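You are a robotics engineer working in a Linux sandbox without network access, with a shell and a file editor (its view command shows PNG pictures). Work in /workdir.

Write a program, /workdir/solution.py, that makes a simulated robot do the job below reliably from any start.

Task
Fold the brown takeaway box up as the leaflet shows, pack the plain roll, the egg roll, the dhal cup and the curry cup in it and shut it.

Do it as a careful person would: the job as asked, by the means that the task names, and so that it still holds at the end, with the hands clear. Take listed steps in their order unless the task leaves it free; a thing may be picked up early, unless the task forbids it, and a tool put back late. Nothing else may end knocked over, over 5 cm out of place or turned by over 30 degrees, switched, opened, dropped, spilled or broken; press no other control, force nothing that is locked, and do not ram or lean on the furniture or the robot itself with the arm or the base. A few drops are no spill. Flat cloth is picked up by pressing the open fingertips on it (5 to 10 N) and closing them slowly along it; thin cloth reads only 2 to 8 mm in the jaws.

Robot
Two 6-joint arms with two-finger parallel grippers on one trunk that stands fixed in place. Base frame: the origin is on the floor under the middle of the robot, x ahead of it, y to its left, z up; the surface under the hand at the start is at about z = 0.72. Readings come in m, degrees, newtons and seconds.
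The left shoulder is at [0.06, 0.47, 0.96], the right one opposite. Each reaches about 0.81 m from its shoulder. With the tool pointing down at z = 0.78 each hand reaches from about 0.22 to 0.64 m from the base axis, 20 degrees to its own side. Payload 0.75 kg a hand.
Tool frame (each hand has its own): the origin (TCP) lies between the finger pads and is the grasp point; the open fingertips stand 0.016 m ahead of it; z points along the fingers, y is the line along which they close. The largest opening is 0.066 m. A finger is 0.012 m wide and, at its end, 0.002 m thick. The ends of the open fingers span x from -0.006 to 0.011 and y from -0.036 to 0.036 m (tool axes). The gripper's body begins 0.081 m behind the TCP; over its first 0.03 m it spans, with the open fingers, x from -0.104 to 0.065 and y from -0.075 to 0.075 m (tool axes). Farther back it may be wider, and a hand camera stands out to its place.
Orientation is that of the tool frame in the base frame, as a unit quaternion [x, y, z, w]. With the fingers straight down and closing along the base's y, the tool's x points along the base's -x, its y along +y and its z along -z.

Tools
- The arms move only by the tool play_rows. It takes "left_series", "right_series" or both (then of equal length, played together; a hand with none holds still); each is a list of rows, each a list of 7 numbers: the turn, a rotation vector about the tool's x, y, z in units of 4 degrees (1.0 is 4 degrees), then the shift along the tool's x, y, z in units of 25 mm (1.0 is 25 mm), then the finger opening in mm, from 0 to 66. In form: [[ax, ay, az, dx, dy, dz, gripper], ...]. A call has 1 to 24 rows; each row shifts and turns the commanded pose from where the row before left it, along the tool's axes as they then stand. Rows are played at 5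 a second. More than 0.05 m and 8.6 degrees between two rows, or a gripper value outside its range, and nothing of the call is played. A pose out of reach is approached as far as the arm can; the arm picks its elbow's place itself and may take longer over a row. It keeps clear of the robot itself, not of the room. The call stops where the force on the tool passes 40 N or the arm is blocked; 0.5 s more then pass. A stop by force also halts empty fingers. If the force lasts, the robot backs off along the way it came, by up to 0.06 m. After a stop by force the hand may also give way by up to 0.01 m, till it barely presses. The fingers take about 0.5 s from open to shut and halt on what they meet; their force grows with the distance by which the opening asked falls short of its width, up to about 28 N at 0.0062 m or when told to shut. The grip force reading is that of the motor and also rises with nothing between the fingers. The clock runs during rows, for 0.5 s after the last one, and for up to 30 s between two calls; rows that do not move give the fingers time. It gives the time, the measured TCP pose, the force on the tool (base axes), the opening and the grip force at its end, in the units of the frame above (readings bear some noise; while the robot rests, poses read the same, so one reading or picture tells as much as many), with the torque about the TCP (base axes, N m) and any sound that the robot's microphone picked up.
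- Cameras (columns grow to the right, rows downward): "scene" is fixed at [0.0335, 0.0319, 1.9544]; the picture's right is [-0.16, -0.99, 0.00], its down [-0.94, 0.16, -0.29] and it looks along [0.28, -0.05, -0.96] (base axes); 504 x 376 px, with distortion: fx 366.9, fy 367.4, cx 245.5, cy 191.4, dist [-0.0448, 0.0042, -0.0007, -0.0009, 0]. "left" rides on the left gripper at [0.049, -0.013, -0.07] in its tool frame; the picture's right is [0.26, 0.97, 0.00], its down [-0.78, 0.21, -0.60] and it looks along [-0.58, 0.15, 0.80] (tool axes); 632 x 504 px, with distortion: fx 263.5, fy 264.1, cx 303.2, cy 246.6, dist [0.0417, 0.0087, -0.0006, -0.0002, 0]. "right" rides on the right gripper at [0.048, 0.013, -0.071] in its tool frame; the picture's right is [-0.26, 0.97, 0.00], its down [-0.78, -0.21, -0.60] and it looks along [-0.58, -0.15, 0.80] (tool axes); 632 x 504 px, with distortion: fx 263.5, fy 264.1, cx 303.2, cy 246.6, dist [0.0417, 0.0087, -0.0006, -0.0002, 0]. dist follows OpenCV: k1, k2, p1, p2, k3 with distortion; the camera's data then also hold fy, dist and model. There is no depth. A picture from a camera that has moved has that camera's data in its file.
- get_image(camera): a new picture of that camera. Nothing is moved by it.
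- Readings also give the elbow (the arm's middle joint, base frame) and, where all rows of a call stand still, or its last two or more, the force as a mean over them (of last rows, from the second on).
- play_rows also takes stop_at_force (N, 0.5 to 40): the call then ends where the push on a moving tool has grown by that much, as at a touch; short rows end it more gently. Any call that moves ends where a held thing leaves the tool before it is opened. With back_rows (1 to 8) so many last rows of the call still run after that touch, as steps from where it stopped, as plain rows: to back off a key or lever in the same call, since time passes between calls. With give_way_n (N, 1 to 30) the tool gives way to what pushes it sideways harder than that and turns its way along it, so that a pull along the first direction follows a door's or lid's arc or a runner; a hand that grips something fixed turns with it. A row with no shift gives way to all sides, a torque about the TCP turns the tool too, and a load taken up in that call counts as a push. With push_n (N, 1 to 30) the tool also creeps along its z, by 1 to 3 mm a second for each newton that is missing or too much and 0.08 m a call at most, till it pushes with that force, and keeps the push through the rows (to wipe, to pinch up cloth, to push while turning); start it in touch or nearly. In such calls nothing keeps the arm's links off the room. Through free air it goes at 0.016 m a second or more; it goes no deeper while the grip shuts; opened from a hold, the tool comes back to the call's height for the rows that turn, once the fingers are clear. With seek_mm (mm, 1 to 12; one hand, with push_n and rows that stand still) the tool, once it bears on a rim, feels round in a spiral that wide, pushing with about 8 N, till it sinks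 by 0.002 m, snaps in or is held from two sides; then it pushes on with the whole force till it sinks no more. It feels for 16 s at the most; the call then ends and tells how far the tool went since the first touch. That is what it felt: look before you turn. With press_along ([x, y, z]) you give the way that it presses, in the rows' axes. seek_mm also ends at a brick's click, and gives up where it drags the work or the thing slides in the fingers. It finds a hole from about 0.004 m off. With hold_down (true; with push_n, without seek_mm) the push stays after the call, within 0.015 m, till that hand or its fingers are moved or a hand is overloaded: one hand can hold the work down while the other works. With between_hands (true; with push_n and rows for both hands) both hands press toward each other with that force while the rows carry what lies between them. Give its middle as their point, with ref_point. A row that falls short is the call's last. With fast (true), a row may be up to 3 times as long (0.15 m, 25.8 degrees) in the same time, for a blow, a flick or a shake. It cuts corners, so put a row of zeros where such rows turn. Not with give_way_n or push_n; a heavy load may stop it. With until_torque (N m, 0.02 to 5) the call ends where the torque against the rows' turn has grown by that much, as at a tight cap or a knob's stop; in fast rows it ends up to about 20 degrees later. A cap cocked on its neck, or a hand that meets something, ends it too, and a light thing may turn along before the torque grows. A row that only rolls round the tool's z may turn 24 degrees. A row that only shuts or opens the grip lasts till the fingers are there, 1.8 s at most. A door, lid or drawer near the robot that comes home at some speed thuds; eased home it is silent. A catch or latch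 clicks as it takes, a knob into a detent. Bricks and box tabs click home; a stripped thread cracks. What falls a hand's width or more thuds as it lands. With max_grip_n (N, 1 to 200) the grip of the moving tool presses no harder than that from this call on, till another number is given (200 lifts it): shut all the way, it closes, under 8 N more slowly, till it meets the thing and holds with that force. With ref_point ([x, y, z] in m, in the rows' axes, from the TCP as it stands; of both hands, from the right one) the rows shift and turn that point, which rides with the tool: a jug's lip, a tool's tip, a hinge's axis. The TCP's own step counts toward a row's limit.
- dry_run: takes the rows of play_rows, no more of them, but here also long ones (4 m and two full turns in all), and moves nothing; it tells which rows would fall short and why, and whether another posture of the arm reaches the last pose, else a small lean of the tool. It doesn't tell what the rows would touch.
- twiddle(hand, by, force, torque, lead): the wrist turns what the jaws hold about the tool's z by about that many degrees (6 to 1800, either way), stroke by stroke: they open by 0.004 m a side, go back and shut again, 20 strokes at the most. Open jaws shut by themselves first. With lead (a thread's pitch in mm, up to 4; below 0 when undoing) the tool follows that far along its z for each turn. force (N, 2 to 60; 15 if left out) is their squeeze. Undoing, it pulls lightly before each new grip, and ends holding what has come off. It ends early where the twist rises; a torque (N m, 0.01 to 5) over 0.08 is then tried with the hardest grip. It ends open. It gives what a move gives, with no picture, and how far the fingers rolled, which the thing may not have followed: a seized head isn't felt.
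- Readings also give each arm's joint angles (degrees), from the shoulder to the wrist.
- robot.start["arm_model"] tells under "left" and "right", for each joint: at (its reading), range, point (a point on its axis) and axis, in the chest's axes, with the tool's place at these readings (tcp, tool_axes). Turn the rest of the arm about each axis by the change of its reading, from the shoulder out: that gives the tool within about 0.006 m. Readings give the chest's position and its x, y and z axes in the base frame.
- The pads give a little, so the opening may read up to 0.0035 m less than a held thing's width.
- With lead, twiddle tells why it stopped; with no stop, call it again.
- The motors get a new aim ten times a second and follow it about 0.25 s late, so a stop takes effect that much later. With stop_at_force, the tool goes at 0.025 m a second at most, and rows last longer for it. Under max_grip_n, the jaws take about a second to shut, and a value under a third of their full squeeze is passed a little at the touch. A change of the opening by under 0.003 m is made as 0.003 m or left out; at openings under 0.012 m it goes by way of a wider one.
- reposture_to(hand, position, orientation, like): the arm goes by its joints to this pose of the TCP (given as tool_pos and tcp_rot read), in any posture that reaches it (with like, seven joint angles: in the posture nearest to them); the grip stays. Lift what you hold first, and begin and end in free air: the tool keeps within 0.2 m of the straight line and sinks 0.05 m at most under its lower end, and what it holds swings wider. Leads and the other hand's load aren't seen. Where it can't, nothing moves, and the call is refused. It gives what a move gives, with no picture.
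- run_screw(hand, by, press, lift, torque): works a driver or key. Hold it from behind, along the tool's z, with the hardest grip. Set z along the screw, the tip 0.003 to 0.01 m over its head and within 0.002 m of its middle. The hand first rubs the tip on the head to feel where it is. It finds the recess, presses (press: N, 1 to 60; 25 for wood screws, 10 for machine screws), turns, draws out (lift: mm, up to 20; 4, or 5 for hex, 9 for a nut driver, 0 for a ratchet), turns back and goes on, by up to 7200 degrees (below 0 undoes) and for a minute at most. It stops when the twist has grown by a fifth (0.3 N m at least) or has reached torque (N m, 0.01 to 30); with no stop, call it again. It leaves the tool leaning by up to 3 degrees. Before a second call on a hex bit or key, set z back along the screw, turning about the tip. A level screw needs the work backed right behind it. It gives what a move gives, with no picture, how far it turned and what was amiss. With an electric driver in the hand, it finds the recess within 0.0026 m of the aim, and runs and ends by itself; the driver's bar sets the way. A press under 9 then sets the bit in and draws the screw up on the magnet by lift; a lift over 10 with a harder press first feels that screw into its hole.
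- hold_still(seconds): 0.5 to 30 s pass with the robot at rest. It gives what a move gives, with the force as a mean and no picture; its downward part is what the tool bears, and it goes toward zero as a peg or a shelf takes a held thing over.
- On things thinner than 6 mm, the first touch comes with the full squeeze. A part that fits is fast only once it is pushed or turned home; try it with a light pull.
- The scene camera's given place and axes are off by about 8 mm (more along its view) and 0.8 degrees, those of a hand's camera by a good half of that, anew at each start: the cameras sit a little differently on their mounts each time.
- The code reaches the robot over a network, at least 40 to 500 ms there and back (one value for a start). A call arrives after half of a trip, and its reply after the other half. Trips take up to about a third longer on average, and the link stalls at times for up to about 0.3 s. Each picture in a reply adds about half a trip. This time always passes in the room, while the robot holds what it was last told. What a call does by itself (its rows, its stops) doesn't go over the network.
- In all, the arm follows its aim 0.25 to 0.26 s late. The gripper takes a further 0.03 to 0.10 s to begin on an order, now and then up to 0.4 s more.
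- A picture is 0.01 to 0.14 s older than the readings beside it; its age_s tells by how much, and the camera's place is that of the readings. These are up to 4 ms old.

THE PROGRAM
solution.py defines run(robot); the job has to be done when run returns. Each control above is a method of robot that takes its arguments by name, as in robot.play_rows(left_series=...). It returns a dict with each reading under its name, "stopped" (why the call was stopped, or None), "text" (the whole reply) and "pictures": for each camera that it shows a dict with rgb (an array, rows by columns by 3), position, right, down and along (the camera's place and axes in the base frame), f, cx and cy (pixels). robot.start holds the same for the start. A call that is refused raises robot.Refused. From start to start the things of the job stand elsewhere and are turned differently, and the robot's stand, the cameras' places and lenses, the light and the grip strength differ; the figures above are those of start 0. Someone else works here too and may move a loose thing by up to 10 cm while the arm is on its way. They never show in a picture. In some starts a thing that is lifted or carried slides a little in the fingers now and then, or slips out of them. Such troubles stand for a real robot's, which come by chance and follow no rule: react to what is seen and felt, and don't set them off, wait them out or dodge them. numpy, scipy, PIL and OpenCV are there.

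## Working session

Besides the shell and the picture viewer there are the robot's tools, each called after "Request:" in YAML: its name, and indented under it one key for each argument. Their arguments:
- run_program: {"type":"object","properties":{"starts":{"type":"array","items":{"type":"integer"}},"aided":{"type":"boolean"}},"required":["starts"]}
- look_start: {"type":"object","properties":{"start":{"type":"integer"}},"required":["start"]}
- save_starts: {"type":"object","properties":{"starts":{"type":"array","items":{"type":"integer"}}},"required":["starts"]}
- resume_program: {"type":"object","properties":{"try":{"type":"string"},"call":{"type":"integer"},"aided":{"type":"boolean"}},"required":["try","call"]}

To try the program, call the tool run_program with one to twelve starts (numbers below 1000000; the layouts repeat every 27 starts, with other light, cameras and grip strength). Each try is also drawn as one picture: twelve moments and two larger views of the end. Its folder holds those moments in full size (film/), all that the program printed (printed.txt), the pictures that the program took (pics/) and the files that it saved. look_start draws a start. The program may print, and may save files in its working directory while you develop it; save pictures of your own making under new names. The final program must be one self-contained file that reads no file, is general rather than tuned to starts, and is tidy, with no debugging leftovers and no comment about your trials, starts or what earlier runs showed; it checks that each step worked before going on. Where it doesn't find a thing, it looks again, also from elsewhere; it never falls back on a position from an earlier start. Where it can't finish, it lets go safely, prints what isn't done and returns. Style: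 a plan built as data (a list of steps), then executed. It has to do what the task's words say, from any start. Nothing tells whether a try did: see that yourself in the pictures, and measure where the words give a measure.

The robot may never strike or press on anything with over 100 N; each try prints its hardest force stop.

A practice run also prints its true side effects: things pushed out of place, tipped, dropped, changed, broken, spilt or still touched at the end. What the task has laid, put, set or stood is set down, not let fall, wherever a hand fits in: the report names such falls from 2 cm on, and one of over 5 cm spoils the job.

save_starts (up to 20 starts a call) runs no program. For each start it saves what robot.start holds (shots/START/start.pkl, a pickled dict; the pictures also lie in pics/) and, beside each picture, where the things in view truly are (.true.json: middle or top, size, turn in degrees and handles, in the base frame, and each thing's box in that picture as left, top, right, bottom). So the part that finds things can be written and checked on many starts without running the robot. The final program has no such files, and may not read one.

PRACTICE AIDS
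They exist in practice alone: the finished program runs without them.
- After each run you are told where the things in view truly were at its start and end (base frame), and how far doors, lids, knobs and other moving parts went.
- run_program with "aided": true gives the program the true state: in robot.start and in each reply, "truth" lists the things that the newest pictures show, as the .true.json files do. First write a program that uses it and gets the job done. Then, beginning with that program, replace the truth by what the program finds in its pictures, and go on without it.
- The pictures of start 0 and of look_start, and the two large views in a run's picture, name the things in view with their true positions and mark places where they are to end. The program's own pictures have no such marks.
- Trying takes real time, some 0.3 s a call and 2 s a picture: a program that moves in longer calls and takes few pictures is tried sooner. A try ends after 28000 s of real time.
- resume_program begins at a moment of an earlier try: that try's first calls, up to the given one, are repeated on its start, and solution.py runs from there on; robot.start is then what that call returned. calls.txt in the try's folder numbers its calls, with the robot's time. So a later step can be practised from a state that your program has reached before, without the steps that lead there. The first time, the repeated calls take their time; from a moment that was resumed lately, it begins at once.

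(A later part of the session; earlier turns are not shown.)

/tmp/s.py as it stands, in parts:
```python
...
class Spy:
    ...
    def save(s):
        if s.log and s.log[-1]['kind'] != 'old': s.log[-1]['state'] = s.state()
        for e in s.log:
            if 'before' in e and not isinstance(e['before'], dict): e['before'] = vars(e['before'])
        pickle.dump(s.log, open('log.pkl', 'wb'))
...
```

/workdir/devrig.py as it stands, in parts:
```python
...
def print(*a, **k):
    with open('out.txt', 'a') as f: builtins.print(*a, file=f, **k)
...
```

Request:
run_program:
  starts: [107,108,109,110,111,112,113,114,115,116,117,127]

```text
start 107: the program ran to its end; ended at 1637 s after 695 calls; force stops 0; side effects: none; picture: runs/097_start107/film.png
truly, at the start (base frame, m): brown takeaway box middle [0.439, 0.21, 0.721], turned -5.0 degrees; plain roll middle [0.555, -0.058, 0.733], turned -84.0 degrees; brown takeaway box inside top [0.439, 0.212, 0.723], turned -5.0 degrees; egg roll middle [0.57, -0.137, 0.733], turned -74.0 degrees; dhal cup middle [0.291, -0.088, 0.734], turned 126.0 degrees; curry cup middle [0.393, -0.086, 0.734], turned -130.0 degrees; brown takeaway box left side middle [0.316, 0.221, 0.721], turned to 0.0 degrees (shut 90.0, open 0.0); brown takeaway box left front ear middle [0.307, 0.114, 0.721], turned to -0.0 degrees (shut 90.0, open 0.0); brown takeaway box front wall middle [0.429, 0.102, 0.721], turned to -0.0 degrees (shut 90.0, open 0.0); brown takeaway box left back ear middle [0.326, 0.328, 0.721], turned to 0.0 degrees (shut 90.0, open 0.0); brown takeaway box wall top middle [0.427, 0.072, 0.721], turned to -0.0 degrees (shut 90.0, open 0.0); brown takeaway box back wall middle [0.449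, 0.318, 0.721], turned to -0.0 degrees (shut 90.0, open 0.0); brown takeaway box inner wall middle [0.424, 0.043, 0.721], turned to -0.0 degrees (shut 90.0, open 0.0); brown takeaway box right side middle [0.562, 0.199, 0.721], turned to 0.0 degrees (shut 90.0, open 0.0); brown takeaway box right front ear middle [0.552, 0.092, 0.721], turned to -0.0 degrees (shut 90.0, open 0.0); brown takeaway box right back ear middle [0.571, 0.306, 0.721], turned to 0.0 degrees (shut 90.0, open 0.0)
truly, at the end (base frame, m): blue tub lid middle [0.395, 0.66, 0.736], turned 0.0 degrees; yellow day tag middle [0.202, 0.643, 0.748], turned -90.0 degrees; peg holder middle [0.202, 0.685, 0.729], turned -90.0 degrees; folded orange t-shirt middle [0.469, -0.372, 0.749], turned -89.0 degrees; folded orange t-shirt middle [0.476, -0.369, 0.729], turned -91.0 degrees; brown takeaway box back wall middle [0.423, 0.244, 0.748], turned to 87.7 degrees (shut 90.0, open 0.0)
truly, parts that move: brown takeaway box left side turns from 90 (shut) to 0 (open) degrees: 0 at the start, 0 to 140.4 on the way, 89.7 at the end; brown takeaway box left front ear turns from 90 (shut) to 0 (open) degrees: -0 at the start, -11.9 to 151.8 on the way, 89.6 at the end; brown takeaway box front wall turns from 90 (shut) to 0 (open) degrees: -0 at the start, -0 to 90.6 on the way, 89.5 at the end; brown takeaway box left back ear turns from 90 (shut) to 0 (open) degrees: 0 at the start, -11.9 to 149 on the way, 89.5 at the end; brown takeaway box wall top turns from 90 (shut) to 0 (open) degrees: -0 at the start, -0 to 98.3 on the way, 81.3 at the end; brown takeaway box back wall turns from 90 (shut) to 0 (open) degrees: -0 at the start, -2 to 90.5 on the way, 87.7 at the end; brown takeaway box inner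 wall turns from 90 (shut) to 0 (open) degrees: -0 at the start, -0 to 108.3 on the way, 97.8 at the end; brown takeaway box right side turns from 90 (shut) to 0 (open) degrees: 0 at the start, 0 to 137.9 on the way, 89.7 at the end
The box is folded, packed and shut.

start 108: the program ran to its end; ended at 1586 s after 639 calls; force stops 0; side effects: none; picture: runs/097_start108/film.png
truly, at the start (base frame, m): brown takeaway box middle [0.371, 0.312, 0.721], turned 9.0 degrees; plain roll middle [0.619, 0.075, 0.733], turned 6.0 degrees; brown takeaway box inside top [0.371, 0.314, 0.723], turned 9.0 degrees; egg roll middle [0.47, -0.033, 0.733], turned -77.0 degrees; dhal cup middle [0.456, 0.054, 0.734], turned -112.0 degrees; curry cup middle [0.315, 0.034, 0.734], turned -126.0 degrees; brown takeaway box back wall middle [0.354, 0.419, 0.721], turned to -0.0 degrees (shut 90.0, open 0.0); brown takeaway box right back ear middle [0.475, 0.438, 0.721], turned to 0.0 degrees (shut 90.0, open 0.0); brown takeaway box right side middle [0.493, 0.332, 0.721], turned to 0.0 degrees (shut 90.0, open 0.0); brown takeaway box lid middle [0.337, 0.521, 0.721], turned to -0.0 degrees (shut 90.0, open 0.0); brown takeaway box right lid wing middle [0.448, 0.542, 0.721], turned to 0.0 degrees (shut 90.0, open 0.0); brown takeaway box front wall middle [0.388, 0.205, 0.721], turned to -0.0 degrees (shut 90.0, open 0.0); brown takeaway box right front ear middle [0.51, 0.226, 0.721], turned to -0.0 degrees (shut 90.0, open 0.0); brown takeaway box left back ear middle [0.233, 0.399, 0.721], turned to 0.0 degrees (shut 90.0, open 0.0); brown takeaway box left side middle [0.249, 0.293, 0.721], turned to -0.0 degrees (shut 90.0, open 0.0); brown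 takeaway box inner wall middle [0.398, 0.147, 0.721], turned to -0.0 degrees (shut 90.0, open 0.0)
truly, at the end (base frame, m): brown takeaway box middle [0.416, 0.155, 0.721], turned 0.0 degrees; brown takeaway box inside top [0.416, 0.157, 0.723], turned 0.0 degrees; yellow day tag middle [0.202, 0.743, 0.748], turned -90.0 degrees; blue tub lid middle [0.395, 0.76, 0.736], turned 0.0 degrees; peg holder middle [0.202, 0.785, 0.729], turned -90.0 degrees; folded orange t-shirt middle [0.469, -0.272, 0.749], turned -89.0 degrees; brown takeaway box back wall middle [0.416, 0.238, 0.748], turned to 87.8 degrees (shut 90.0, open 0.0); folded orange t-shirt middle [0.476, -0.269, 0.729], turned -91.0 degrees
truly, parts that move: brown takeaway box back wall turns from 90 (shut) to 0 (open) degrees: -0 at the start, -1.9 to 90.5 on the way, 87.8 at the end; brown takeaway box right back ear turns from 90 (shut) to 0 (open) degrees: 0 at the start, -9.8 to 153 on the way, 89.8 at the end; brown takeaway box right side turns from 90 (shut) to 0 (open) degrees: 0 at the start, 0 to 139.4 on the way, 89.7 at the end; brown takeaway box lid turns from 90 (shut) to 0 (open) degrees: -0 at the start, -0.8 to 94.7 on the way, 94.7 at the end; brown takeaway box right lid wing turns from 90 (shut) to 0 (open) degrees: 0 at the start, 0 to 160.6 on the way, 94.5 at the end; brown takeaway box front wall turns from 90 (shut) to 0 (open) degrees: -0 at the start, -0 to 90.6 on the way, 89.5 at the end; brown takeaway box right front ear turns from 90 (shut) to 0 (open) degrees: -0 at the start, -9.9 to 146.1 on the way, 89.6 at the end; brown takeaway box left back ear turns from 90 (shut) to 0 (open) degrees: 0 at the start, -10.9 to 148.1 on the way, 89.8 at the end
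The box is folded, packed and shut.

start 109: the program ran to its end; ended at 1675 s after 693 calls; force stops 0; side effects: none; picture: runs/097_start109/film.png
truly, at the start (base frame, m): brown takeaway box middle [0.391, 0.238, 0.721], turned 34.0 degrees; plain roll middle [0.454, -0.042, 0.733], turned -96.0 degrees; brown takeaway box inside top [0.39, 0.239, 0.723], turned 34.0 degrees; egg roll middle [0.567, -0.15, 0.733], turned -89.0 degrees; dhal cup middle [0.319, -0.037, 0.734], turned -106.0 degrees; curry cup middle [0.285, -0.127, 0.734], turned -118.0 degrees; brown takeaway box left front ear middle [0.348, 0.08, 0.721], turned to -0.0 degrees (shut 90.0, open 0.0); brown takeaway box left side middle [0.288, 0.17, 0.721], turned to 0.0 degrees (shut 90.0, open 0.0); brown takeaway box inner wall middle [0.483, 0.098, 0.721], turned to -0.0 degrees (shut 90.0, open 0.0); brown takeaway box front wall middle [0.45, 0.148, 0.721], turned to -0.0 degrees (shut 90.0, open 0.0); folded orange t-shirt middle [0.469, -0.372, 0.749], turned -89.0 degrees; brown takeaway box wall top middle [0.467, 0.123, 0.721], turned to -0.0 degrees (shut 90.0, open 0.0); folded orange t-shirt middle [0.476, -0.369, 0.729], turned -91.0 degrees; brown takeaway box left back ear middle [0.229, 0.259, 0.721], turned to 0.0 degrees (shut 90.0, open 0.0); brown takeaway box back wall middle [0.331, 0.328, 0.721], turned to -0.0 degrees (shut 90.0, open 0.0); brown takeaway box right side middle [0.493, 0.306, 0.721], turned to -0.0 degrees (shut 90.0, open 0.0)
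truly, at the end (base frame, m): brown takeaway box inside top [0.417, 0.155, 0.723], turned -1.0 degrees; blue tub lid middle [0.395, 0.66, 0.736], turned 0.0 degrees; yellow day tag middle [0.202, 0.643, 0.748], turned -90.0 degrees; peg holder middle [0.202, 0.685, 0.729], turned -90.0 degrees; folded orange t-shirt middle [0.469, -0.372, 0.749], turned -89.0 degrees; folded orange t-shirt middle [0.476, -0.369, 0.729], turned -91.0 degrees; long divider middle [0.271, 0.91, 0.743], turned -90.0 degrees; divider rack middle [0.235, 0.91, 0.729], turned -90.0 degrees; brown takeaway box back wall middle [0.419, 0.236, 0.748], turned to 87.8 degrees (shut 90.0, open 0.0)
truly, parts that move: brown takeaway box left front ear turns from 90 (shut) to 0 (open) degrees: -0 at the start, -6.5 to 148 on the way, 89.6 at the end; brown takeaway box left side turns from 90 (shut) to 0 (open) degrees: 0 at the start, 0 to 137.2 on the way, 89.7 at the end; brown takeaway box inner wall turns from 90 (shut) to 0 (open) degrees: -0 at the start, -0 to 108.9 on the way, 96.6 at the end; brown takeaway box front wall turns from 90 (shut) to 0 (open) degrees: -0 at the start, -0 to 90.6 on the way, 89.5 at the end; brown takeaway box wall top turns from 90 (shut) to 0 (open) degrees: -0 at the start, -0 to 98.4 on the way, 82.5 at the end; brown takeaway box left back ear turns from 90 (shut) to 0 (open) degrees: 0 at the start, -6.5 to 142.6 on the way, 89.7 at the end; brown takeaway box back wall turns from 90 (shut) to 0 (open) degrees: -0 at the start, -2 to 90.5 on the way, 87.8 at the end; brown takeaway box right side turns from 90 (shut) to 0 (open) degrees: -0 at the start, -0 to 140.1 on the way, 88.8 at the end
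The box is folded, packed and shut.

start 110: the program ran to its end; ended at 1557 s after 643 calls; force stops 0; side effects: none; picture: runs/097_start110/film.png
truly, at the start (base frame, m): brown takeaway box middle [0.425, 0.294, 0.721], turned -15.0 degrees; plain roll middle [0.527, 0.008, 0.733], turned -86.0 degrees; brown takeaway box inside top [0.425, 0.296, 0.723], turned -15.0 degrees; egg roll middle [0.525, -0.091, 0.733], turned -77.0 degrees; dhal cup middle [0.389, -0.043, 0.734], turned -53.0 degrees; curry cup middle [0.303, -0.014, 0.734], turned 124.0 degrees; brown takeaway box back wall middle [0.453, 0.399, 0.721], turned to -0.0 degrees (shut 90.0, open 0.0); brown takeaway box right back ear middle [0.572, 0.367, 0.721], turned to 0.0 degrees (shut 90.0, open 0.0); brown takeaway box right side middle [0.544, 0.263, 0.721], turned to 0.0 degrees (shut 90.0, open 0.0); brown takeaway box lid middle [0.479, 0.499, 0.721], turned to 0.0 degrees (shut 90.0, open 0.0); brown takeaway box inner wall middle [0.382, 0.133, 0.721], turned to -0.0 degrees (shut 90.0, open 0.0); brown takeaway box left back ear middle [0.334, 0.43, 0.721], turned to 0.0 degrees (shut 90.0, open 0.0); brown takeaway box left side middle [0.306, 0.326, 0.721], turned to 0.0 degrees (shut 90.0, open 0.0); brown takeaway box right lid wing middle [0.589, 0.473, 0.721], turned to 0.0 degrees (shut 90.0, open 0.0); brown takeaway box wall top middle [0.389, 0.161, 0.721], turned to -0.0 degrees (shut 90.0, open 0.0); brown takeaway box front wall middle [0.397, 0.19, 0.721], turned to -0.0 degrees (shut 90.0, open 0.0)
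truly, at the end (base frame, m): brown takeaway box middle [0.412, 0.152, 0.721], turned -1.0 degrees; blue tub lid middle [0.395, 0.713, 0.736], turned 0.0 degrees; peg holder middle [0.202, 0.735, 0.729], turned -90.0 degrees; folded orange t-shirt middle [0.469, -0.322, 0.749], turned -89.0 degrees; folded orange t-shirt middle [0.476, -0.319, 0.729], turned -91.0 degrees; brown takeaway box back wall middle [0.414, 0.234, 0.748], turned to 87.8 degrees (shut 90.0, open 0.0)
truly, parts that move: brown takeaway box back wall turns from 90 (shut) to 0 (open) degrees: -0 at the start, -1.9 to 90.5 on the way, 87.8 at the end; brown takeaway box right back ear turns from 90 (shut) to 0 (open) degrees: 0 at the start, -7.9 to 152.2 on the way, 89.8 at the end; brown takeaway box right side turns from 90 (shut) to 0 (open) degrees: 0 at the start, 0 to 138.5 on the way, 89.7 at the end; brown takeaway box lid turns from 90 (shut) to 0 (open) degrees: 0 at the start, -0.8 to 94.6 on the way, 94.6 at the end; brown takeaway box inner wall turns from 90 (shut) to 0 (open) degrees: -0 at the start, -0 to 108.6 on the way, 97.8 at the end; brown takeaway box left back ear turns from 90 (shut) to 0 (open) degrees: 0 at the start, -8.3 to 144.9 on the way, 89.5 at the end; brown takeaway box left side turns from 90 (shut) to 0 (open) degrees: 0 at the start, 0 to 138.7 on the way, 89.7 at the end; brown takeaway box right lid wing turns from 90 (shut) to 0 (open) degrees: 0 at the start, 0 to 161.7 on the way, 94.4 at the end
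The box is folded, packed and shut.

start 111: the program ran to its end; ended at 1592 s after 644 calls; force stops 0; side effects: none; picture: runs/097_start111/film.png
truly, at the start (base frame, m): brown takeaway box middle [0.391, 0.299, 0.721], turned -34.0 degrees; plain roll middle [0.515, 0.049, 0.733], turned -90.0 degrees; brown takeaway box inside top [0.392, 0.3, 0.723], turned -34.0 degrees; egg roll middle [0.511, -0.027, 0.733], turned -85.0 degrees; dhal cup middle [0.399, 0.055, 0.734], turned -37.0 degrees; curry cup middle [0.317, 0.047, 0.734], turned -74.0 degrees; brown takeaway box back wall middle [0.452, 0.389, 0.721], turned to -0.0 degrees (shut 90.0, open 0.0); brown takeaway box left back ear middle [0.349, 0.457, 0.721], turned to 0.0 degrees (shut 90.0, open 0.0); brown takeaway box left side middle [0.289, 0.367, 0.721], turned to 0.0 degrees (shut 90.0, open 0.0); brown takeaway box lid middle [0.509, 0.474, 0.721], turned to 0.0 degrees (shut 90.0, open 0.0); brown takeaway box right back ear middle [0.554, 0.319, 0.721], turned to 0.0 degrees (shut 90.0, open 0.0); brown takeaway box right side middle [0.494, 0.23, 0.721], turned to 0.0 degrees (shut 90.0, open 0.0); brown takeaway box left lid wing middle [0.418, 0.539, 0.721], turned to 0.0 degrees (shut 90.0, open 0.0); brown takeaway box front wall middle [0.331, 0.209, 0.721], turned to -0.0 degrees (shut 90.0, open 0.0); brown takeaway box left front ear middle [0.229, 0.278, 0.721], turned to -0.0 degrees (shut 90.0, open 0.0); brown takeaway box wall top middle [0.314, 0.184, 0.721], turned to -0.0 degrees (shut 90.0, open 0.0)
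truly, at the end (base frame, m): yellow day tag middle [0.202, 0.743, 0.748], turned -90.0 degrees; blue tub lid middle [0.395, 0.76, 0.736], turned 0.0 degrees; peg holder middle [0.202, 0.785, 0.729], turned -90.0 degrees; folded orange t-shirt middle [0.469, -0.272, 0.749], turned -89.0 degrees; folded orange t-shirt middle [0.476, -0.269, 0.729], turned -91.0 degrees; brown takeaway box back wall middle [0.413, 0.249, 0.748], turned to 87.8 degrees (shut 90.0, open 0.0)
truly, parts that move: brown takeaway box back wall turns from 90 (shut) to 0 (open) degrees: -0 at the start, -1.9 to 90.5 on the way, 87.8 at the end; brown takeaway box left back ear turns from 90 (shut) to 0 (open) degrees: 0 at the start, -12.8 to 146.8 on the way, 89.5 at the end; brown takeaway box left side turns from 90 (shut) to 0 (open) degrees: 0 at the start, 0 to 140.8 on the way, 89.7 at the end; brown takeaway box lid turns from 90 (shut) to 0 (open) degrees: 0 at the start, -0.8 to 94.4 on the way, 94.4 at the end; brown takeaway box right back ear turns from 90 (shut) to 0 (open) degrees: 0 at the start, -5.6 to 153.5 on the way, 89.5 at the end; brown takeaway box right side turns from 90 (shut) to 0 (open) degrees: 0 at the start, 0 to 137.4 on the way, 89.7 at the end; brown takeaway box left lid wing turns from 90 (shut) to 0 (open) degrees: 0 at the start, 0 to 161.6 on the way, 93.6 at the end; brown takeaway box front wall turns from 90 (shut) to 0 (open) degrees: -0 at the start, -0 to 90.6 on the way, 89.5 at the end
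The box is folded, packed and shut.

start 112: the program ran to its end; ended at 1592 s after 687 calls; force stops 0; side effects: none; picture: runs/097_start112/film.png
truly, at the start (base frame, m): brown takeaway box middle [0.427, 0.208, 0.721], turned 36.0 degrees; plain roll middle [0.584, -0.023, 0.733], turned -11.0 degrees; brown takeaway box inside top [0.426, 0.209, 0.723], turned 36.0 degrees; egg roll middle [0.47, -0.137, 0.733], turned -94.0 degrees; dhal cup middle [0.397, -0.042, 0.734], turned -129.0 degrees; curry cup middle [0.335, -0.124, 0.734], turned 81.0 degrees; brown takeaway box left side middle [0.327, 0.135, 0.721], turned to 0.0 degrees (shut 90.0, open 0.0); brown takeaway box left back ear middle [0.264, 0.222, 0.721], turned to 0.0 degrees (shut 90.0, open 0.0); brown takeaway box back wall middle [0.363, 0.295, 0.721], turned to -0.0 degrees (shut 90.0, open 0.0); brown takeaway box left front ear middle [0.391, 0.049, 0.721], turned to -0.0 degrees (shut 90.0, open 0.0); brown takeaway box front wall middle [0.49, 0.12, 0.721], turned to -0.0 degrees (shut 90.0, open 0.0); brown takeaway box wall top middle [0.508, 0.096, 0.721], turned to -0.0 degrees (shut 90.0, open 0.0); brown takeaway box inner wall middle [0.525, 0.073, 0.721], turned to -0.0 degrees (shut 90.0, open 0.0); brown takeaway box right side middle [0.526, 0.281, 0.721], turned to 0.0 degrees (shut 90.0, open 0.0); brown takeaway box right back ear middle [0.463, 0.367, 0.721], turned to 0.0 degrees (shut 90.0, open 0.0); brown takeaway box lid middle [0.302, 0.379, 0.721], turned to -0.0 degrees (shut 90.0, open 0.0)
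truly, at the end (base frame, m): yellow day tag middle [0.202, 0.643, 0.748], turned -90.0 degrees; blue tub lid middle [0.395, 0.661, 0.736], turned 0.0 degrees; peg holder middle [0.202, 0.685, 0.729], turned -90.0 degrees; folded orange t-shirt middle [0.469, -0.372, 0.749], turned -89.0 degrees; folded orange t-shirt middle [0.476, -0.369, 0.729], turned -91.0 degrees; brown takeaway box back wall middle [0.41, 0.243, 0.748], turned to 87.7 degrees (shut 90.0, open 0.0)
truly, parts that move: brown takeaway box left side turns from 90 (shut) to 0 (open) degrees: 0 at the start, 0 to 140.2 on the way, 89.7 at the end; brown takeaway box left back ear turns from 90 (shut) to 0 (open) degrees: 0 at the start, -11.5 to 146 on the way, 89.5 at the end; brown takeaway box back wall turns from 90 (shut) to 0 (open) degrees: -0 at the start, -1.9 to 90.5 on the way, 87.7 at the end; brown takeaway box left front ear turns from 90 (shut) to 0 (open) degrees: -0 at the start, -11.5 to 147.2 on the way, 89.6 at the end; brown takeaway box front wall turns from 90 (shut) to 0 (open) degrees: -0 at the start, -0 to 90.6 on the way, 89.5 at the end; brown takeaway box wall top turns from 90 (shut) to 0 (open) degrees: -0 at the start, -0 to 98.4 on the way, 82.4 at the end; brown takeaway box inner wall turns from 90 (shut) to 0 (open) degrees: -0 at the start, -0 to 108.4 on the way, 96.8 at the end; brown takeaway box right side turns from 90 (shut) to 0 (open) degrees: 0 at the start, 0 to 135.8 on the way, 89.7 at the end
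pack the dhal cup: the left hand does not reach there
The box is folded, packed and shut.

start 113: the program ran to its end; ended at 1809 s after 682 calls; force stops 0; side effects: none; picture: runs/097_start113/film.png
truly, at the start (base frame, m): brown takeaway box middle [0.526, 0.331, 0.721], turned -7.0 degrees; plain roll middle [0.381, 0.043, 0.733], turned 172.0 degrees; brown takeaway box inside top [0.526, 0.333, 0.723], turned -7.0 degrees; egg roll middle [0.604, 0.055, 0.733], turned -106.0 degrees; dhal cup middle [0.467, 0.05, 0.734], turned -167.0 degrees; curry cup middle [0.51, -0.032, 0.734], turned 65.0 degrees; brown takeaway box left front ear middle [0.391, 0.239, 0.721], turned to -0.0 degrees (shut 90.0, open 0.0); brown takeaway box left side middle [0.404, 0.345, 0.721], turned to 0.0 degrees (shut 90.0, open 0.0); brown takeaway box front wall middle [0.513, 0.223, 0.721], turned to -0.0 degrees (shut 90.0, open 0.0); brown takeaway box wall top middle [0.51, 0.194, 0.721], turned to -0.0 degrees (shut 90.0, open 0.0); brown takeaway box inner wall middle [0.506, 0.165, 0.721], turned to -0.0 degrees (shut 90.0, open 0.0); brown takeaway box left back ear middle [0.417, 0.452, 0.721], turned to 0.0 degrees (shut 90.0, open 0.0); brown takeaway box back wall middle [0.539, 0.438, 0.721], turned to -0.0 degrees (shut 90.0, open 0.0); folded orange t-shirt middle [0.519, -0.272, 0.749], turned -89.0 degrees; brown takeaway box right front ear middle [0.636, 0.21, 0.721], turned to -0.0 degrees (shut 90.0, open 0.0); folded orange t-shirt middle [0.526, -0.269, 0.729], turned -91.0 degrees
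truly, at the end (base frame, m): yellow day tag middle [0.252, 0.743, 0.748], turned -90.0 degrees; blue tub lid middle [0.445, 0.76, 0.736], turned 0.0 degrees; peg holder middle [0.252, 0.785, 0.729], turned -90.0 degrees; folded orange t-shirt middle [0.519, -0.272, 0.749], turned -89.0 degrees; brown takeaway box back wall middle [0.411, 0.24, 0.748], turned to 87.7 degrees (shut 90.0, open 0.0); folded orange t-shirt middle [0.526, -0.269, 0.729], turned -91.0 degrees
truly, parts that move: brown takeaway box left front ear turns from 90 (shut) to 0 (open) degrees: -0 at the start, -12.3 to 146 on the way, 89.6 at the end; brown takeaway box left side turns from 90 (shut) to 0 (open) degrees: 0 at the start, 0 to 140.3 on the way, 89.7 at the end; brown takeaway box front wall turns from 90 (shut) to 0 (open) degrees: -0 at the start, -0 to 90.6 on the way, 89.5 at the end; brown takeaway box wall top turns from 90 (shut) to 0 (open) degrees: -0 at the start, -0 to 97.6 on the way, 81.6 at the end; brown takeaway box inner wall turns from 90 (shut) to 0 (open) degrees: -0 at the start, -0 to 109.2 on the way, 97.5 at the end; brown takeaway box left back ear turns from 90 (shut) to 0 (open) degrees: 0 at the start, -12.2 to 148.3 on the way, 89.5 at the end; brown takeaway box back wall turns from 90 (shut) to 0 (open) degrees: -0 at the start, -1.9 to 90.5 on the way, 87.7 at the end; brown takeaway box right front ear turns from 90 (shut) to 0 (open) degrees: -0 at the start, -13.9 to 147.5 on the way, 89.6 at the end
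The box is folded, packed and shut.

start 114: the program ran to its end; ended at 1657 s after 698 calls; force stops 1, the hardest at 40 N; side effects: none; picture: runs/097_start114/film.png
truly, at the start (base frame, m): brown takeaway box middle [0.476, 0.202, 0.721], turned -4.0 degrees; plain roll middle [0.585, -0.045, 0.733], turned -97.0 degrees; brown takeaway box inside top [0.476, 0.204, 0.723], turned -4.0 degrees; egg roll middle [0.526, -0.149, 0.733], turned -81.0 degrees; dhal cup middle [0.331, -0.113, 0.734], turned -54.0 degrees; curry cup middle [0.468, -0.061, 0.734], turned 3.0 degrees; brown takeaway box left side middle [0.353, 0.211, 0.721], turned to 0.0 degrees (shut 90.0, open 0.0); brown takeaway box left front ear middle [0.346, 0.104, 0.721], turned to -0.0 degrees (shut 90.0, open 0.0); brown takeaway box front wall middle [0.468, 0.094, 0.721], turned to -0.0 degrees (shut 90.0, open 0.0); brown takeaway box wall top middle [0.466, 0.064, 0.721], turned to -0.0 degrees (shut 90.0, open 0.0); brown takeaway box inner wall middle [0.464, 0.035, 0.721], turned to -0.0 degrees (shut 90.0, open 0.0); brown takeaway box left back ear middle [0.361, 0.318, 0.721], turned to 0.0 degrees (shut 90.0, open 0.0); brown takeaway box back wall middle [0.484, 0.31, 0.721], turned to -0.0 degrees (shut 90.0, open 0.0); brown takeaway box right side middle [0.599, 0.193, 0.721], turned to 0.0 degrees (shut 90.0, open 0.0); brown takeaway box right front ear middle [0.591, 0.086, 0.721], turned to -0.0 degrees (shut 90.0, open 0.0); brown takeaway box right back ear middle [0.607, 0.3, 0.721], turned to 0.0 degrees (shut 90.0, open 0.0)
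truly, at the end (base frame, m): yellow day tag middle [0.252, 0.643, 0.748], turned -90.0 degrees; peg holder middle [0.252, 0.685, 0.729], turned -90.0 degrees; blue tub lid middle [0.445, 0.66, 0.736], turned 0.0 degrees; folded orange t-shirt middle [0.519, -0.372, 0.749], turned -89.0 degrees; folded orange t-shirt middle [0.526, -0.369, 0.729], turned -91.0 degrees; brown takeaway box back wall middle [0.421, 0.236, 0.748], turned to 87.9 degrees (shut 90.0, open 0.0)
truly, parts that move: brown takeaway box left side turns from 90 (shut) to 0 (open) degrees: 0 at the start, 0 to 139.4 on the way, 89.7 at the end; brown takeaway box left front ear turns from 90 (shut) to 0 (open) degrees: -0 at the start, -9.8 to 150.7 on the way, 89.6 at the end; brown takeaway box front wall turns from 90 (shut) to 0 (open) degrees: -0 at the start, -0 to 90.6 on the way, 89.5 at the end; brown takeaway box wall top turns from 90 (shut) to 0 (open) degrees: -0 at the start, -0 to 97.4 on the way, 82.2 at the end; brown takeaway box inner wall turns from 90 (shut) to 0 (open) degrees: -0 at the start, -0 to 109.3 on the way, 96.9 at the end; brown takeaway box left back ear turns from 90 (shut) to 0 (open) degrees: 0 at the start, -9.8 to 145.7 on the way, 89.5 at the end; brown takeaway box back wall turns from 90 (shut) to 0 (open) degrees: -0 at the start, -2 to 90.5 on the way, 87.9 at the end; brown takeaway box right side turns from 90 (shut) to 0 (open) degrees: 0 at the start, 0 to 137.7 on the way, 89.7 at the end
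The box is folded, packed and shut.

start 115: the program ran to its end; ended at 1480 s after 659 calls; force stops 0; side effects: none; picture: runs/097_start115/film.png
truly, at the start (base frame, m): brown takeaway box middle [0.409, 0.204, 0.721], turned 17.0 degrees; plain roll middle [0.56, -0.072, 0.733], turned -88.0 degrees; brown takeaway box inside top [0.408, 0.205, 0.723], turned 17.0 degrees; egg roll middle [0.506, -0.141, 0.733], turned 101.0 degrees; dhal cup middle [0.391, -0.068, 0.734], turned 39.0 degrees; curry cup middle [0.297, -0.099, 0.734], turned -3.0 degrees; brown takeaway box left front ear middle [0.322, 0.065, 0.721], turned to -0.0 degrees (shut 90.0, open 0.0); brown takeaway box left side middle [0.291, 0.168, 0.721], turned to 0.0 degrees (shut 90.0, open 0.0); brown takeaway box front wall middle [0.44, 0.1, 0.721], turned to -0.0 degrees (shut 90.0, open 0.0); brown takeaway box wall top middle [0.449, 0.072, 0.721], turned to -0.0 degrees (shut 90.0, open 0.0); brown takeaway box inner wall middle [0.458, 0.043, 0.721], turned to -0.0 degrees (shut 90.0, open 0.0); brown takeaway box left back ear middle [0.259, 0.27, 0.721], turned to 0.0 degrees (shut 90.0, open 0.0); brown takeaway box back wall middle [0.377, 0.307, 0.721], turned to -0.0 degrees (shut 90.0, open 0.0); brown takeaway box right front ear middle [0.558, 0.137, 0.721], turned to -0.0 degrees (shut 90.0, open 0.0); brown takeaway box right side middle [0.526, 0.24, 0.721], turned to 0.0 degrees (shut 90.0, open 0.0); folded orange t-shirt middle [0.469, -0.372, 0.749], turned -89.0 degrees
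truly, at the end (base frame, m): blue tub lid middle [0.395, 0.66, 0.736], turned 0.0 degrees; yellow day tag middle [0.202, 0.643, 0.748], turned -90.0 degrees; peg holder middle [0.202, 0.685, 0.729], turned -90.0 degrees; folded orange t-shirt middle [0.469, -0.372, 0.749], turned -89.0 degrees; folded orange t-shirt middle [0.476, -0.369, 0.729], turned -91.0 degrees; brown takeaway box back wall middle [0.412, 0.234, 0.748], turned to 87.7 degrees (shut 90.0, open 0.0)
truly, parts that move: brown takeaway box left front ear turns from 90 (shut) to 0 (open) degrees: -0 at the start, -10.7 to 153 on the way, 89.6 at the end; brown takeaway box left side turns from 90 (shut) to 0 (open) degrees: 0 at the start, 0 to 139.8 on the way, 89.7 at the end; brown takeaway box front wall turns from 90 (shut) to 0 (open) degrees: -0 at the start, -0.1 to 90.6 on the way, 89.5 at the end; brown takeaway box wall top turns from 90 (shut) to 0 (open) degrees: -0 at the start, -0 to 98.2 on the way, 82.7 at the end; brown takeaway box inner wall turns from 90 (shut) to 0 (open) degrees: -0 at the start, -0 to 108.6 on the way, 96.5 at the end; brown takeaway box left back ear turns from 90 (shut) to 0 (open) degrees: 0 at the start, -10.7 to 146.1 on the way, 89.5 at the end; brown takeaway box back wall turns from 90 (shut) to 0 (open) degrees: -0 at the start, -2 to 90.5 on the way, 87.7 at the end; brown takeaway box right front ear turns from 90 (shut) to 0 (open) degrees: -0 at the start, -7.6 to 144.5 on the way, 89.6 at the end
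The box is folded, packed and shut.

start 116: the program ran to its end; ended at 1662 s after 655 calls; force stops 0; side effects: none; picture: runs/097_start116/film.png
truly, at the start (base frame, m): brown takeaway box middle [0.436, 0.219, 0.721], turned 13.0 degrees; plain roll middle [0.485, -0.013, 0.733], turned -80.0 degrees; brown takeaway box inside top [0.436, 0.221, 0.723], turned 13.0 degrees; egg roll middle [0.507, -0.094, 0.733], turned -79.0 degrees; dhal cup middle [0.301, -0.094, 0.734], turned 24.0 degrees; curry cup middle [0.292, -0.009, 0.734], turned -63.0 degrees; brown takeaway box back wall middle [0.411, 0.325, 0.721], turned to -0.0 degrees (shut 90.0, open 0.0); brown takeaway box left side middle [0.316, 0.191, 0.721], turned to 0.0 degrees (shut 90.0, open 0.0); brown takeaway box left back ear middle [0.292, 0.296, 0.721], turned to 0.0 degrees (shut 90.0, open 0.0); brown takeaway box front wall middle [0.461, 0.114, 0.721], turned to -0.0 degrees (shut 90.0, open 0.0); brown takeaway box right side middle [0.556, 0.248, 0.721], turned to 0.0 degrees (shut 90.0, open 0.0); brown takeaway box right back ear middle [0.531, 0.352, 0.721], turned to 0.0 degrees (shut 90.0, open 0.0); brown takeaway box wall top middle [0.468, 0.085, 0.721], turned to -0.0 degrees (shut 90.0, open 0.0); brown takeaway box left front ear middle [0.341, 0.086, 0.721], turned to -0.0 degrees (shut 90.0, open 0.0); brown takeaway box lid middle [0.388, 0.425, 0.721], turned to 0.0 degrees (shut 90.0, open 0.0); brown takeaway box right front ear middle [0.581, 0.143, 0.721], turned to -0.0 degrees (shut 90.0, open 0.0)
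truly, at the end (base frame, m): blue tub lid middle [0.395, 0.71, 0.736], turned 0.0 degrees; yellow day tag middle [0.202, 0.693, 0.748], turned -90.0 degrees; peg holder middle [0.202, 0.735, 0.729], turned -90.0 degrees; folded orange t-shirt middle [0.469, -0.322, 0.749], turned -89.0 degrees; folded orange t-shirt middle [0.476, -0.319, 0.729], turned -91.0 degrees; brown takeaway box back wall middle [0.422, 0.239, 0.748], turned to 87.8 degrees (shut 90.0, open 0.0)
truly, parts that move: brown takeaway box back wall turns from 90 (shut) to 0 (open) degrees: -0 at the start, -2 to 90.5 on the way, 87.8 at the end; brown takeaway box left side turns from 90 (shut) to 0 (open) degrees: 0 at the start, 0 to 140 on the way, 89.7 at the end; brown takeaway box left back ear turns from 90 (shut) to 0 (open) degrees: 0 at the start, -12.3 to 149.6 on the way, 89.8 at the end; brown takeaway box front wall turns from 90 (shut) to 0 (open) degrees: -0 at the start, -0 to 90.6 on the way, 89.5 at the end; brown takeaway box right side turns from 90 (shut) to 0 (open) degrees: 0 at the start, 0 to 138.8 on the way, 88.9 at the end; brown takeaway box right back ear turns from 90 (shut) to 0 (open) degrees: 0 at the start, -7.6 to 153.4 on the way, 89.8 at the end; brown takeaway box wall top turns from 90 (shut) to 0 (open) degrees: -0 at the start, -0 to 98.1 on the way, 81.7 at the end; brown takeaway box left front ear turns from 90 (shut) to 0 (open) degrees: -0 at the start, -12.4 to 150.4 on the way, 89.6 at the end
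The box is folded, packed and shut.

start 117: the program ran to its end; ended at 1641 s after 668 calls; force stops 0; side effects: none; picture: runs/097_start117/film.png
truly, at the start (base frame, m): brown takeaway box middle [0.443, 0.223, 0.721], turned 4.0 degrees; plain roll middle [0.566, -0.079, 0.733], turned -52.0 degrees; brown takeaway box inside top [0.443, 0.224, 0.723], turned 4.0 degrees; egg roll middle [0.443, -0.054, 0.733], turned -177.0 degrees; dhal cup middle [0.3, 0.036, 0.734], turned -22.0 degrees; curry cup middle [0.293, -0.087, 0.734], turned 95.0 degrees; brown takeaway box inner wall middle [0.453, 0.056, 0.721], turned to -0.0 degrees (shut 90.0, open 0.0); brown takeaway box left side middle [0.32, 0.215, 0.721], turned to 0.0 degrees (shut 90.0, open 0.0); brown takeaway box wall top middle [0.452, 0.085, 0.721], turned to -0.0 degrees (shut 90.0, open 0.0); folded orange t-shirt middle [0.469, -0.322, 0.749], turned -89.0 degrees; brown takeaway box left back ear middle [0.314, 0.323, 0.721], turned to 0.0 degrees (shut 90.0, open 0.0); brown takeaway box left front ear middle [0.327, 0.108, 0.721], turned to -0.0 degrees (shut 90.0, open 0.0); folded orange t-shirt middle [0.476, -0.319, 0.729], turned -91.0 degrees; brown takeaway box back wall middle [0.436, 0.331, 0.721], turned to -0.0 degrees (shut 90.0, open 0.0); brown takeaway box front wall middle [0.45, 0.115, 0.721], turned to -0.0 degrees (shut 90.0, open 0.0); brown takeaway box left lid wing middle [0.318, 0.43, 0.721], turned to 0.0 degrees (shut 90.0, open 0.0)
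truly, at the end (base frame, m): yellow day tag middle [0.202, 0.693, 0.748], turned -90.0 degrees; blue tub lid middle [0.395, 0.713, 0.736], turned -1.0 degrees; peg holder middle [0.202, 0.735, 0.729], turned -90.0 degrees; folded orange t-shirt middle [0.469, -0.322, 0.749], turned -89.0 degrees; folded orange t-shirt middle [0.476, -0.319, 0.729], turned -91.0 degrees; brown takeaway box back wall middle [0.414, 0.243, 0.748], turned to 87.8 degrees (shut 90.0, open 0.0); long divider middle [0.271, 0.96, 0.743], turned -90.0 degrees
truly, parts that move: brown takeaway box inner wall turns from 90 (shut) to 0 (open) degrees: -0 at the start, -0 to 108.6 on the way, 97.5 at the end; brown takeaway box left side turns from 90 (shut) to 0 (open) degrees: 0 at the start, 0 to 139.1 on the way, 89.7 at the end; brown takeaway box wall top turns from 90 (shut) to 0 (open) degrees: -0 at the start, -0 to 98 on the way, 81.6 at the end; brown takeaway box left back ear turns from 90 (shut) to 0 (open) degrees: 0 at the start, -9.1 to 144 on the way, 89.8 at the end; brown takeaway box left front ear turns from 90 (shut) to 0 (open) degrees: -0 at the start, -9.2 to 145.2 on the way, 89.6 at the end; brown takeaway box back wall turns from 90 (shut) to 0 (open) degrees: -0 at the start, -2 to 90.5 on the way, 87.8 at the end; brown takeaway box front wall turns from 90 (shut) to 0 (open) degrees: -0 at the start, -0 to 90.6 on the way, 89.5 at the end; brown takeaway box left lid wing turns from 90 (shut) to 0 (open) degrees: 0 at the start, 0 to 162.2 on the way, 94.7 at the end
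The box is folded, packed and shut.

start 127: the program ran to its end; ended at 1535 s after 656 calls; force stops 0; side effects: none; picture: runs/097_start127/film.png
truly, at the start (base frame, m): brown takeaway box middle [0.441, 0.344, 0.721], turned 10.0 degrees; plain roll middle [0.42, 0.048, 0.733], turned -93.0 degrees; brown takeaway box inside top [0.44, 0.346, 0.723], turned 10.0 degrees; egg roll middle [0.598, 0.059, 0.733], turned -90.0 degrees; dhal cup middle [0.305, -0.014, 0.734], turned -155.0 degrees; curry cup middle [0.288, 0.093, 0.734], turned 8.0 degrees; brown takeaway box left side middle [0.319, 0.323, 0.721], turned to 0.0 degrees (shut 90.0, open 0.0); brown takeaway box back wall middle [0.423, 0.451, 0.721], turned to -0.0 degrees (shut 90.0, open 0.0); brown takeaway box left back ear middle [0.301, 0.43, 0.721], turned to 0.0 degrees (shut 90.0, open 0.0); brown takeaway box front wall middle [0.459, 0.237, 0.721], turned to -0.0 degrees (shut 90.0, open 0.0); brown takeaway box left front ear middle [0.337, 0.217, 0.721], turned to -0.0 degrees (shut 90.0, open 0.0); brown takeaway box lid middle [0.405, 0.552, 0.721], turned to 0.0 degrees (shut 90.0, open 0.0); brown takeaway box right side middle [0.562, 0.365, 0.721], turned to 0.0 degrees (shut 90.0, open 0.0); brown takeaway box left lid wing middle [0.294, 0.537, 0.721], turned to 0.0 degrees (shut 90.0, open 0.0); brown takeaway box right back ear middle [0.544, 0.471, 0.721], turned to 0.0 degrees (shut 90.0, open 0.0); brown takeaway box wall top middle [0.464, 0.208, 0.721], turned to -0.0 degrees (shut 90.0, open 0.0)
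truly, at the end (base frame, m): blue tub lid middle [0.395, 0.762, 0.736], turned 1.0 degrees; peg holder middle [0.202, 0.785, 0.729], turned -90.0 degrees; folded orange t-shirt middle [0.469, -0.272, 0.749], turned -89.0 degrees; folded orange t-shirt middle [0.476, -0.269, 0.729], turned -91.0 degrees; brown takeaway box back wall middle [0.421, 0.238, 0.748], turned to 87.8 degrees (shut 90.0, open 0.0)
truly, parts that move: brown takeaway box left side turns from 90 (shut) to 0 (open) degrees: 0 at the start, 0 to 142.5 on the way, 89.7 at the end; brown takeaway box back wall turns from 90 (shut) to 0 (open) degrees: -0 at the start, -2 to 90.5 on the way, 87.8 at the end; brown takeaway box left back ear turns from 90 (shut) to 0 (open) degrees: 0 at the start, -17.7 to 143 on the way, 89.7 at the end; brown takeaway box front wall turns from 90 (shut) to 0 (open) degrees: -0 at the start, -0 to 90.7 on the way, 89.5 at the end; brown takeaway box left front ear turns from 90 (shut) to 0 (open) degrees: -0 at the start, -17.7 to 144.9 on the way, 89.6 at the end; brown takeaway box lid turns from 90 (shut) to 0 (open) degrees: 0 at the start, -0.8 to 94.7 on the way, 94.7 at the end; brown takeaway box right side turns from 90 (shut) to 0 (open) degrees: 0 at the start, 0 to 138.5 on the way, 88.9 at the end; brown takeaway box left lid wing turns from 90 (shut) to 0 (open) degrees: 0 at the start, 0 to 163.7 on the way, 95.6 at the end
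The box is folded, packed and shut.
```

```bash
cd /workdir && python3 - <<'EOF'
from PIL import Image, ImageDraw
import glob
fs=sorted(glob.glob('runs/097_start*/film.png'))
im=Image.open(fs[0]); print(im.size)
W,H=480,300
out=Image.new('RGB',(W*4,H*3))
for i,f in enumerate(fs):
    a=Image.open(f).convert('RGB').crop((960,400,1280,600)).resize((W,H),Image.LANCZOS)
    ImageDraw.Draw(a).text((5,H-14),f.split('/')[1],fill=(255,255,0))
    out.paste(a,((i%4)*W,(i//4)*H))
out.save('v/end97.png')
EOF
ls runs/097_start114 runs/097_start114/film; cat runs/097_start*/printed.txt | sort | uniq -c; grep -il "slip\|slid\|thud\|fell\|left the" runs/097_start*/calls.txt; head -5 runs/097_start114/calls.txt; cmp solution.py old/solution97.py && echo same
```

```text
(1280, 1000)
runs/097_start114:
calls.txt
film
film.png
pics
printed.txt
solution.py

runs/097_start114/film:
00_0s.png
01_44s.png
02_99s.png
03_151s.png
04_251s.png
05_383s.png
06_591s.png
07_782s.png
08_970s.png
09_1135s.png
10_1401s.png
11_1657s.png
     12 The box is folded, packed and shut.
      1 pack the dhal cup: the left hand does not reach there
1 3.4 s play_rows
2 3.5 s get_image
3 5.3 s play_rows
4 5.4 s get_image
5 5.7 s get_image
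same
```

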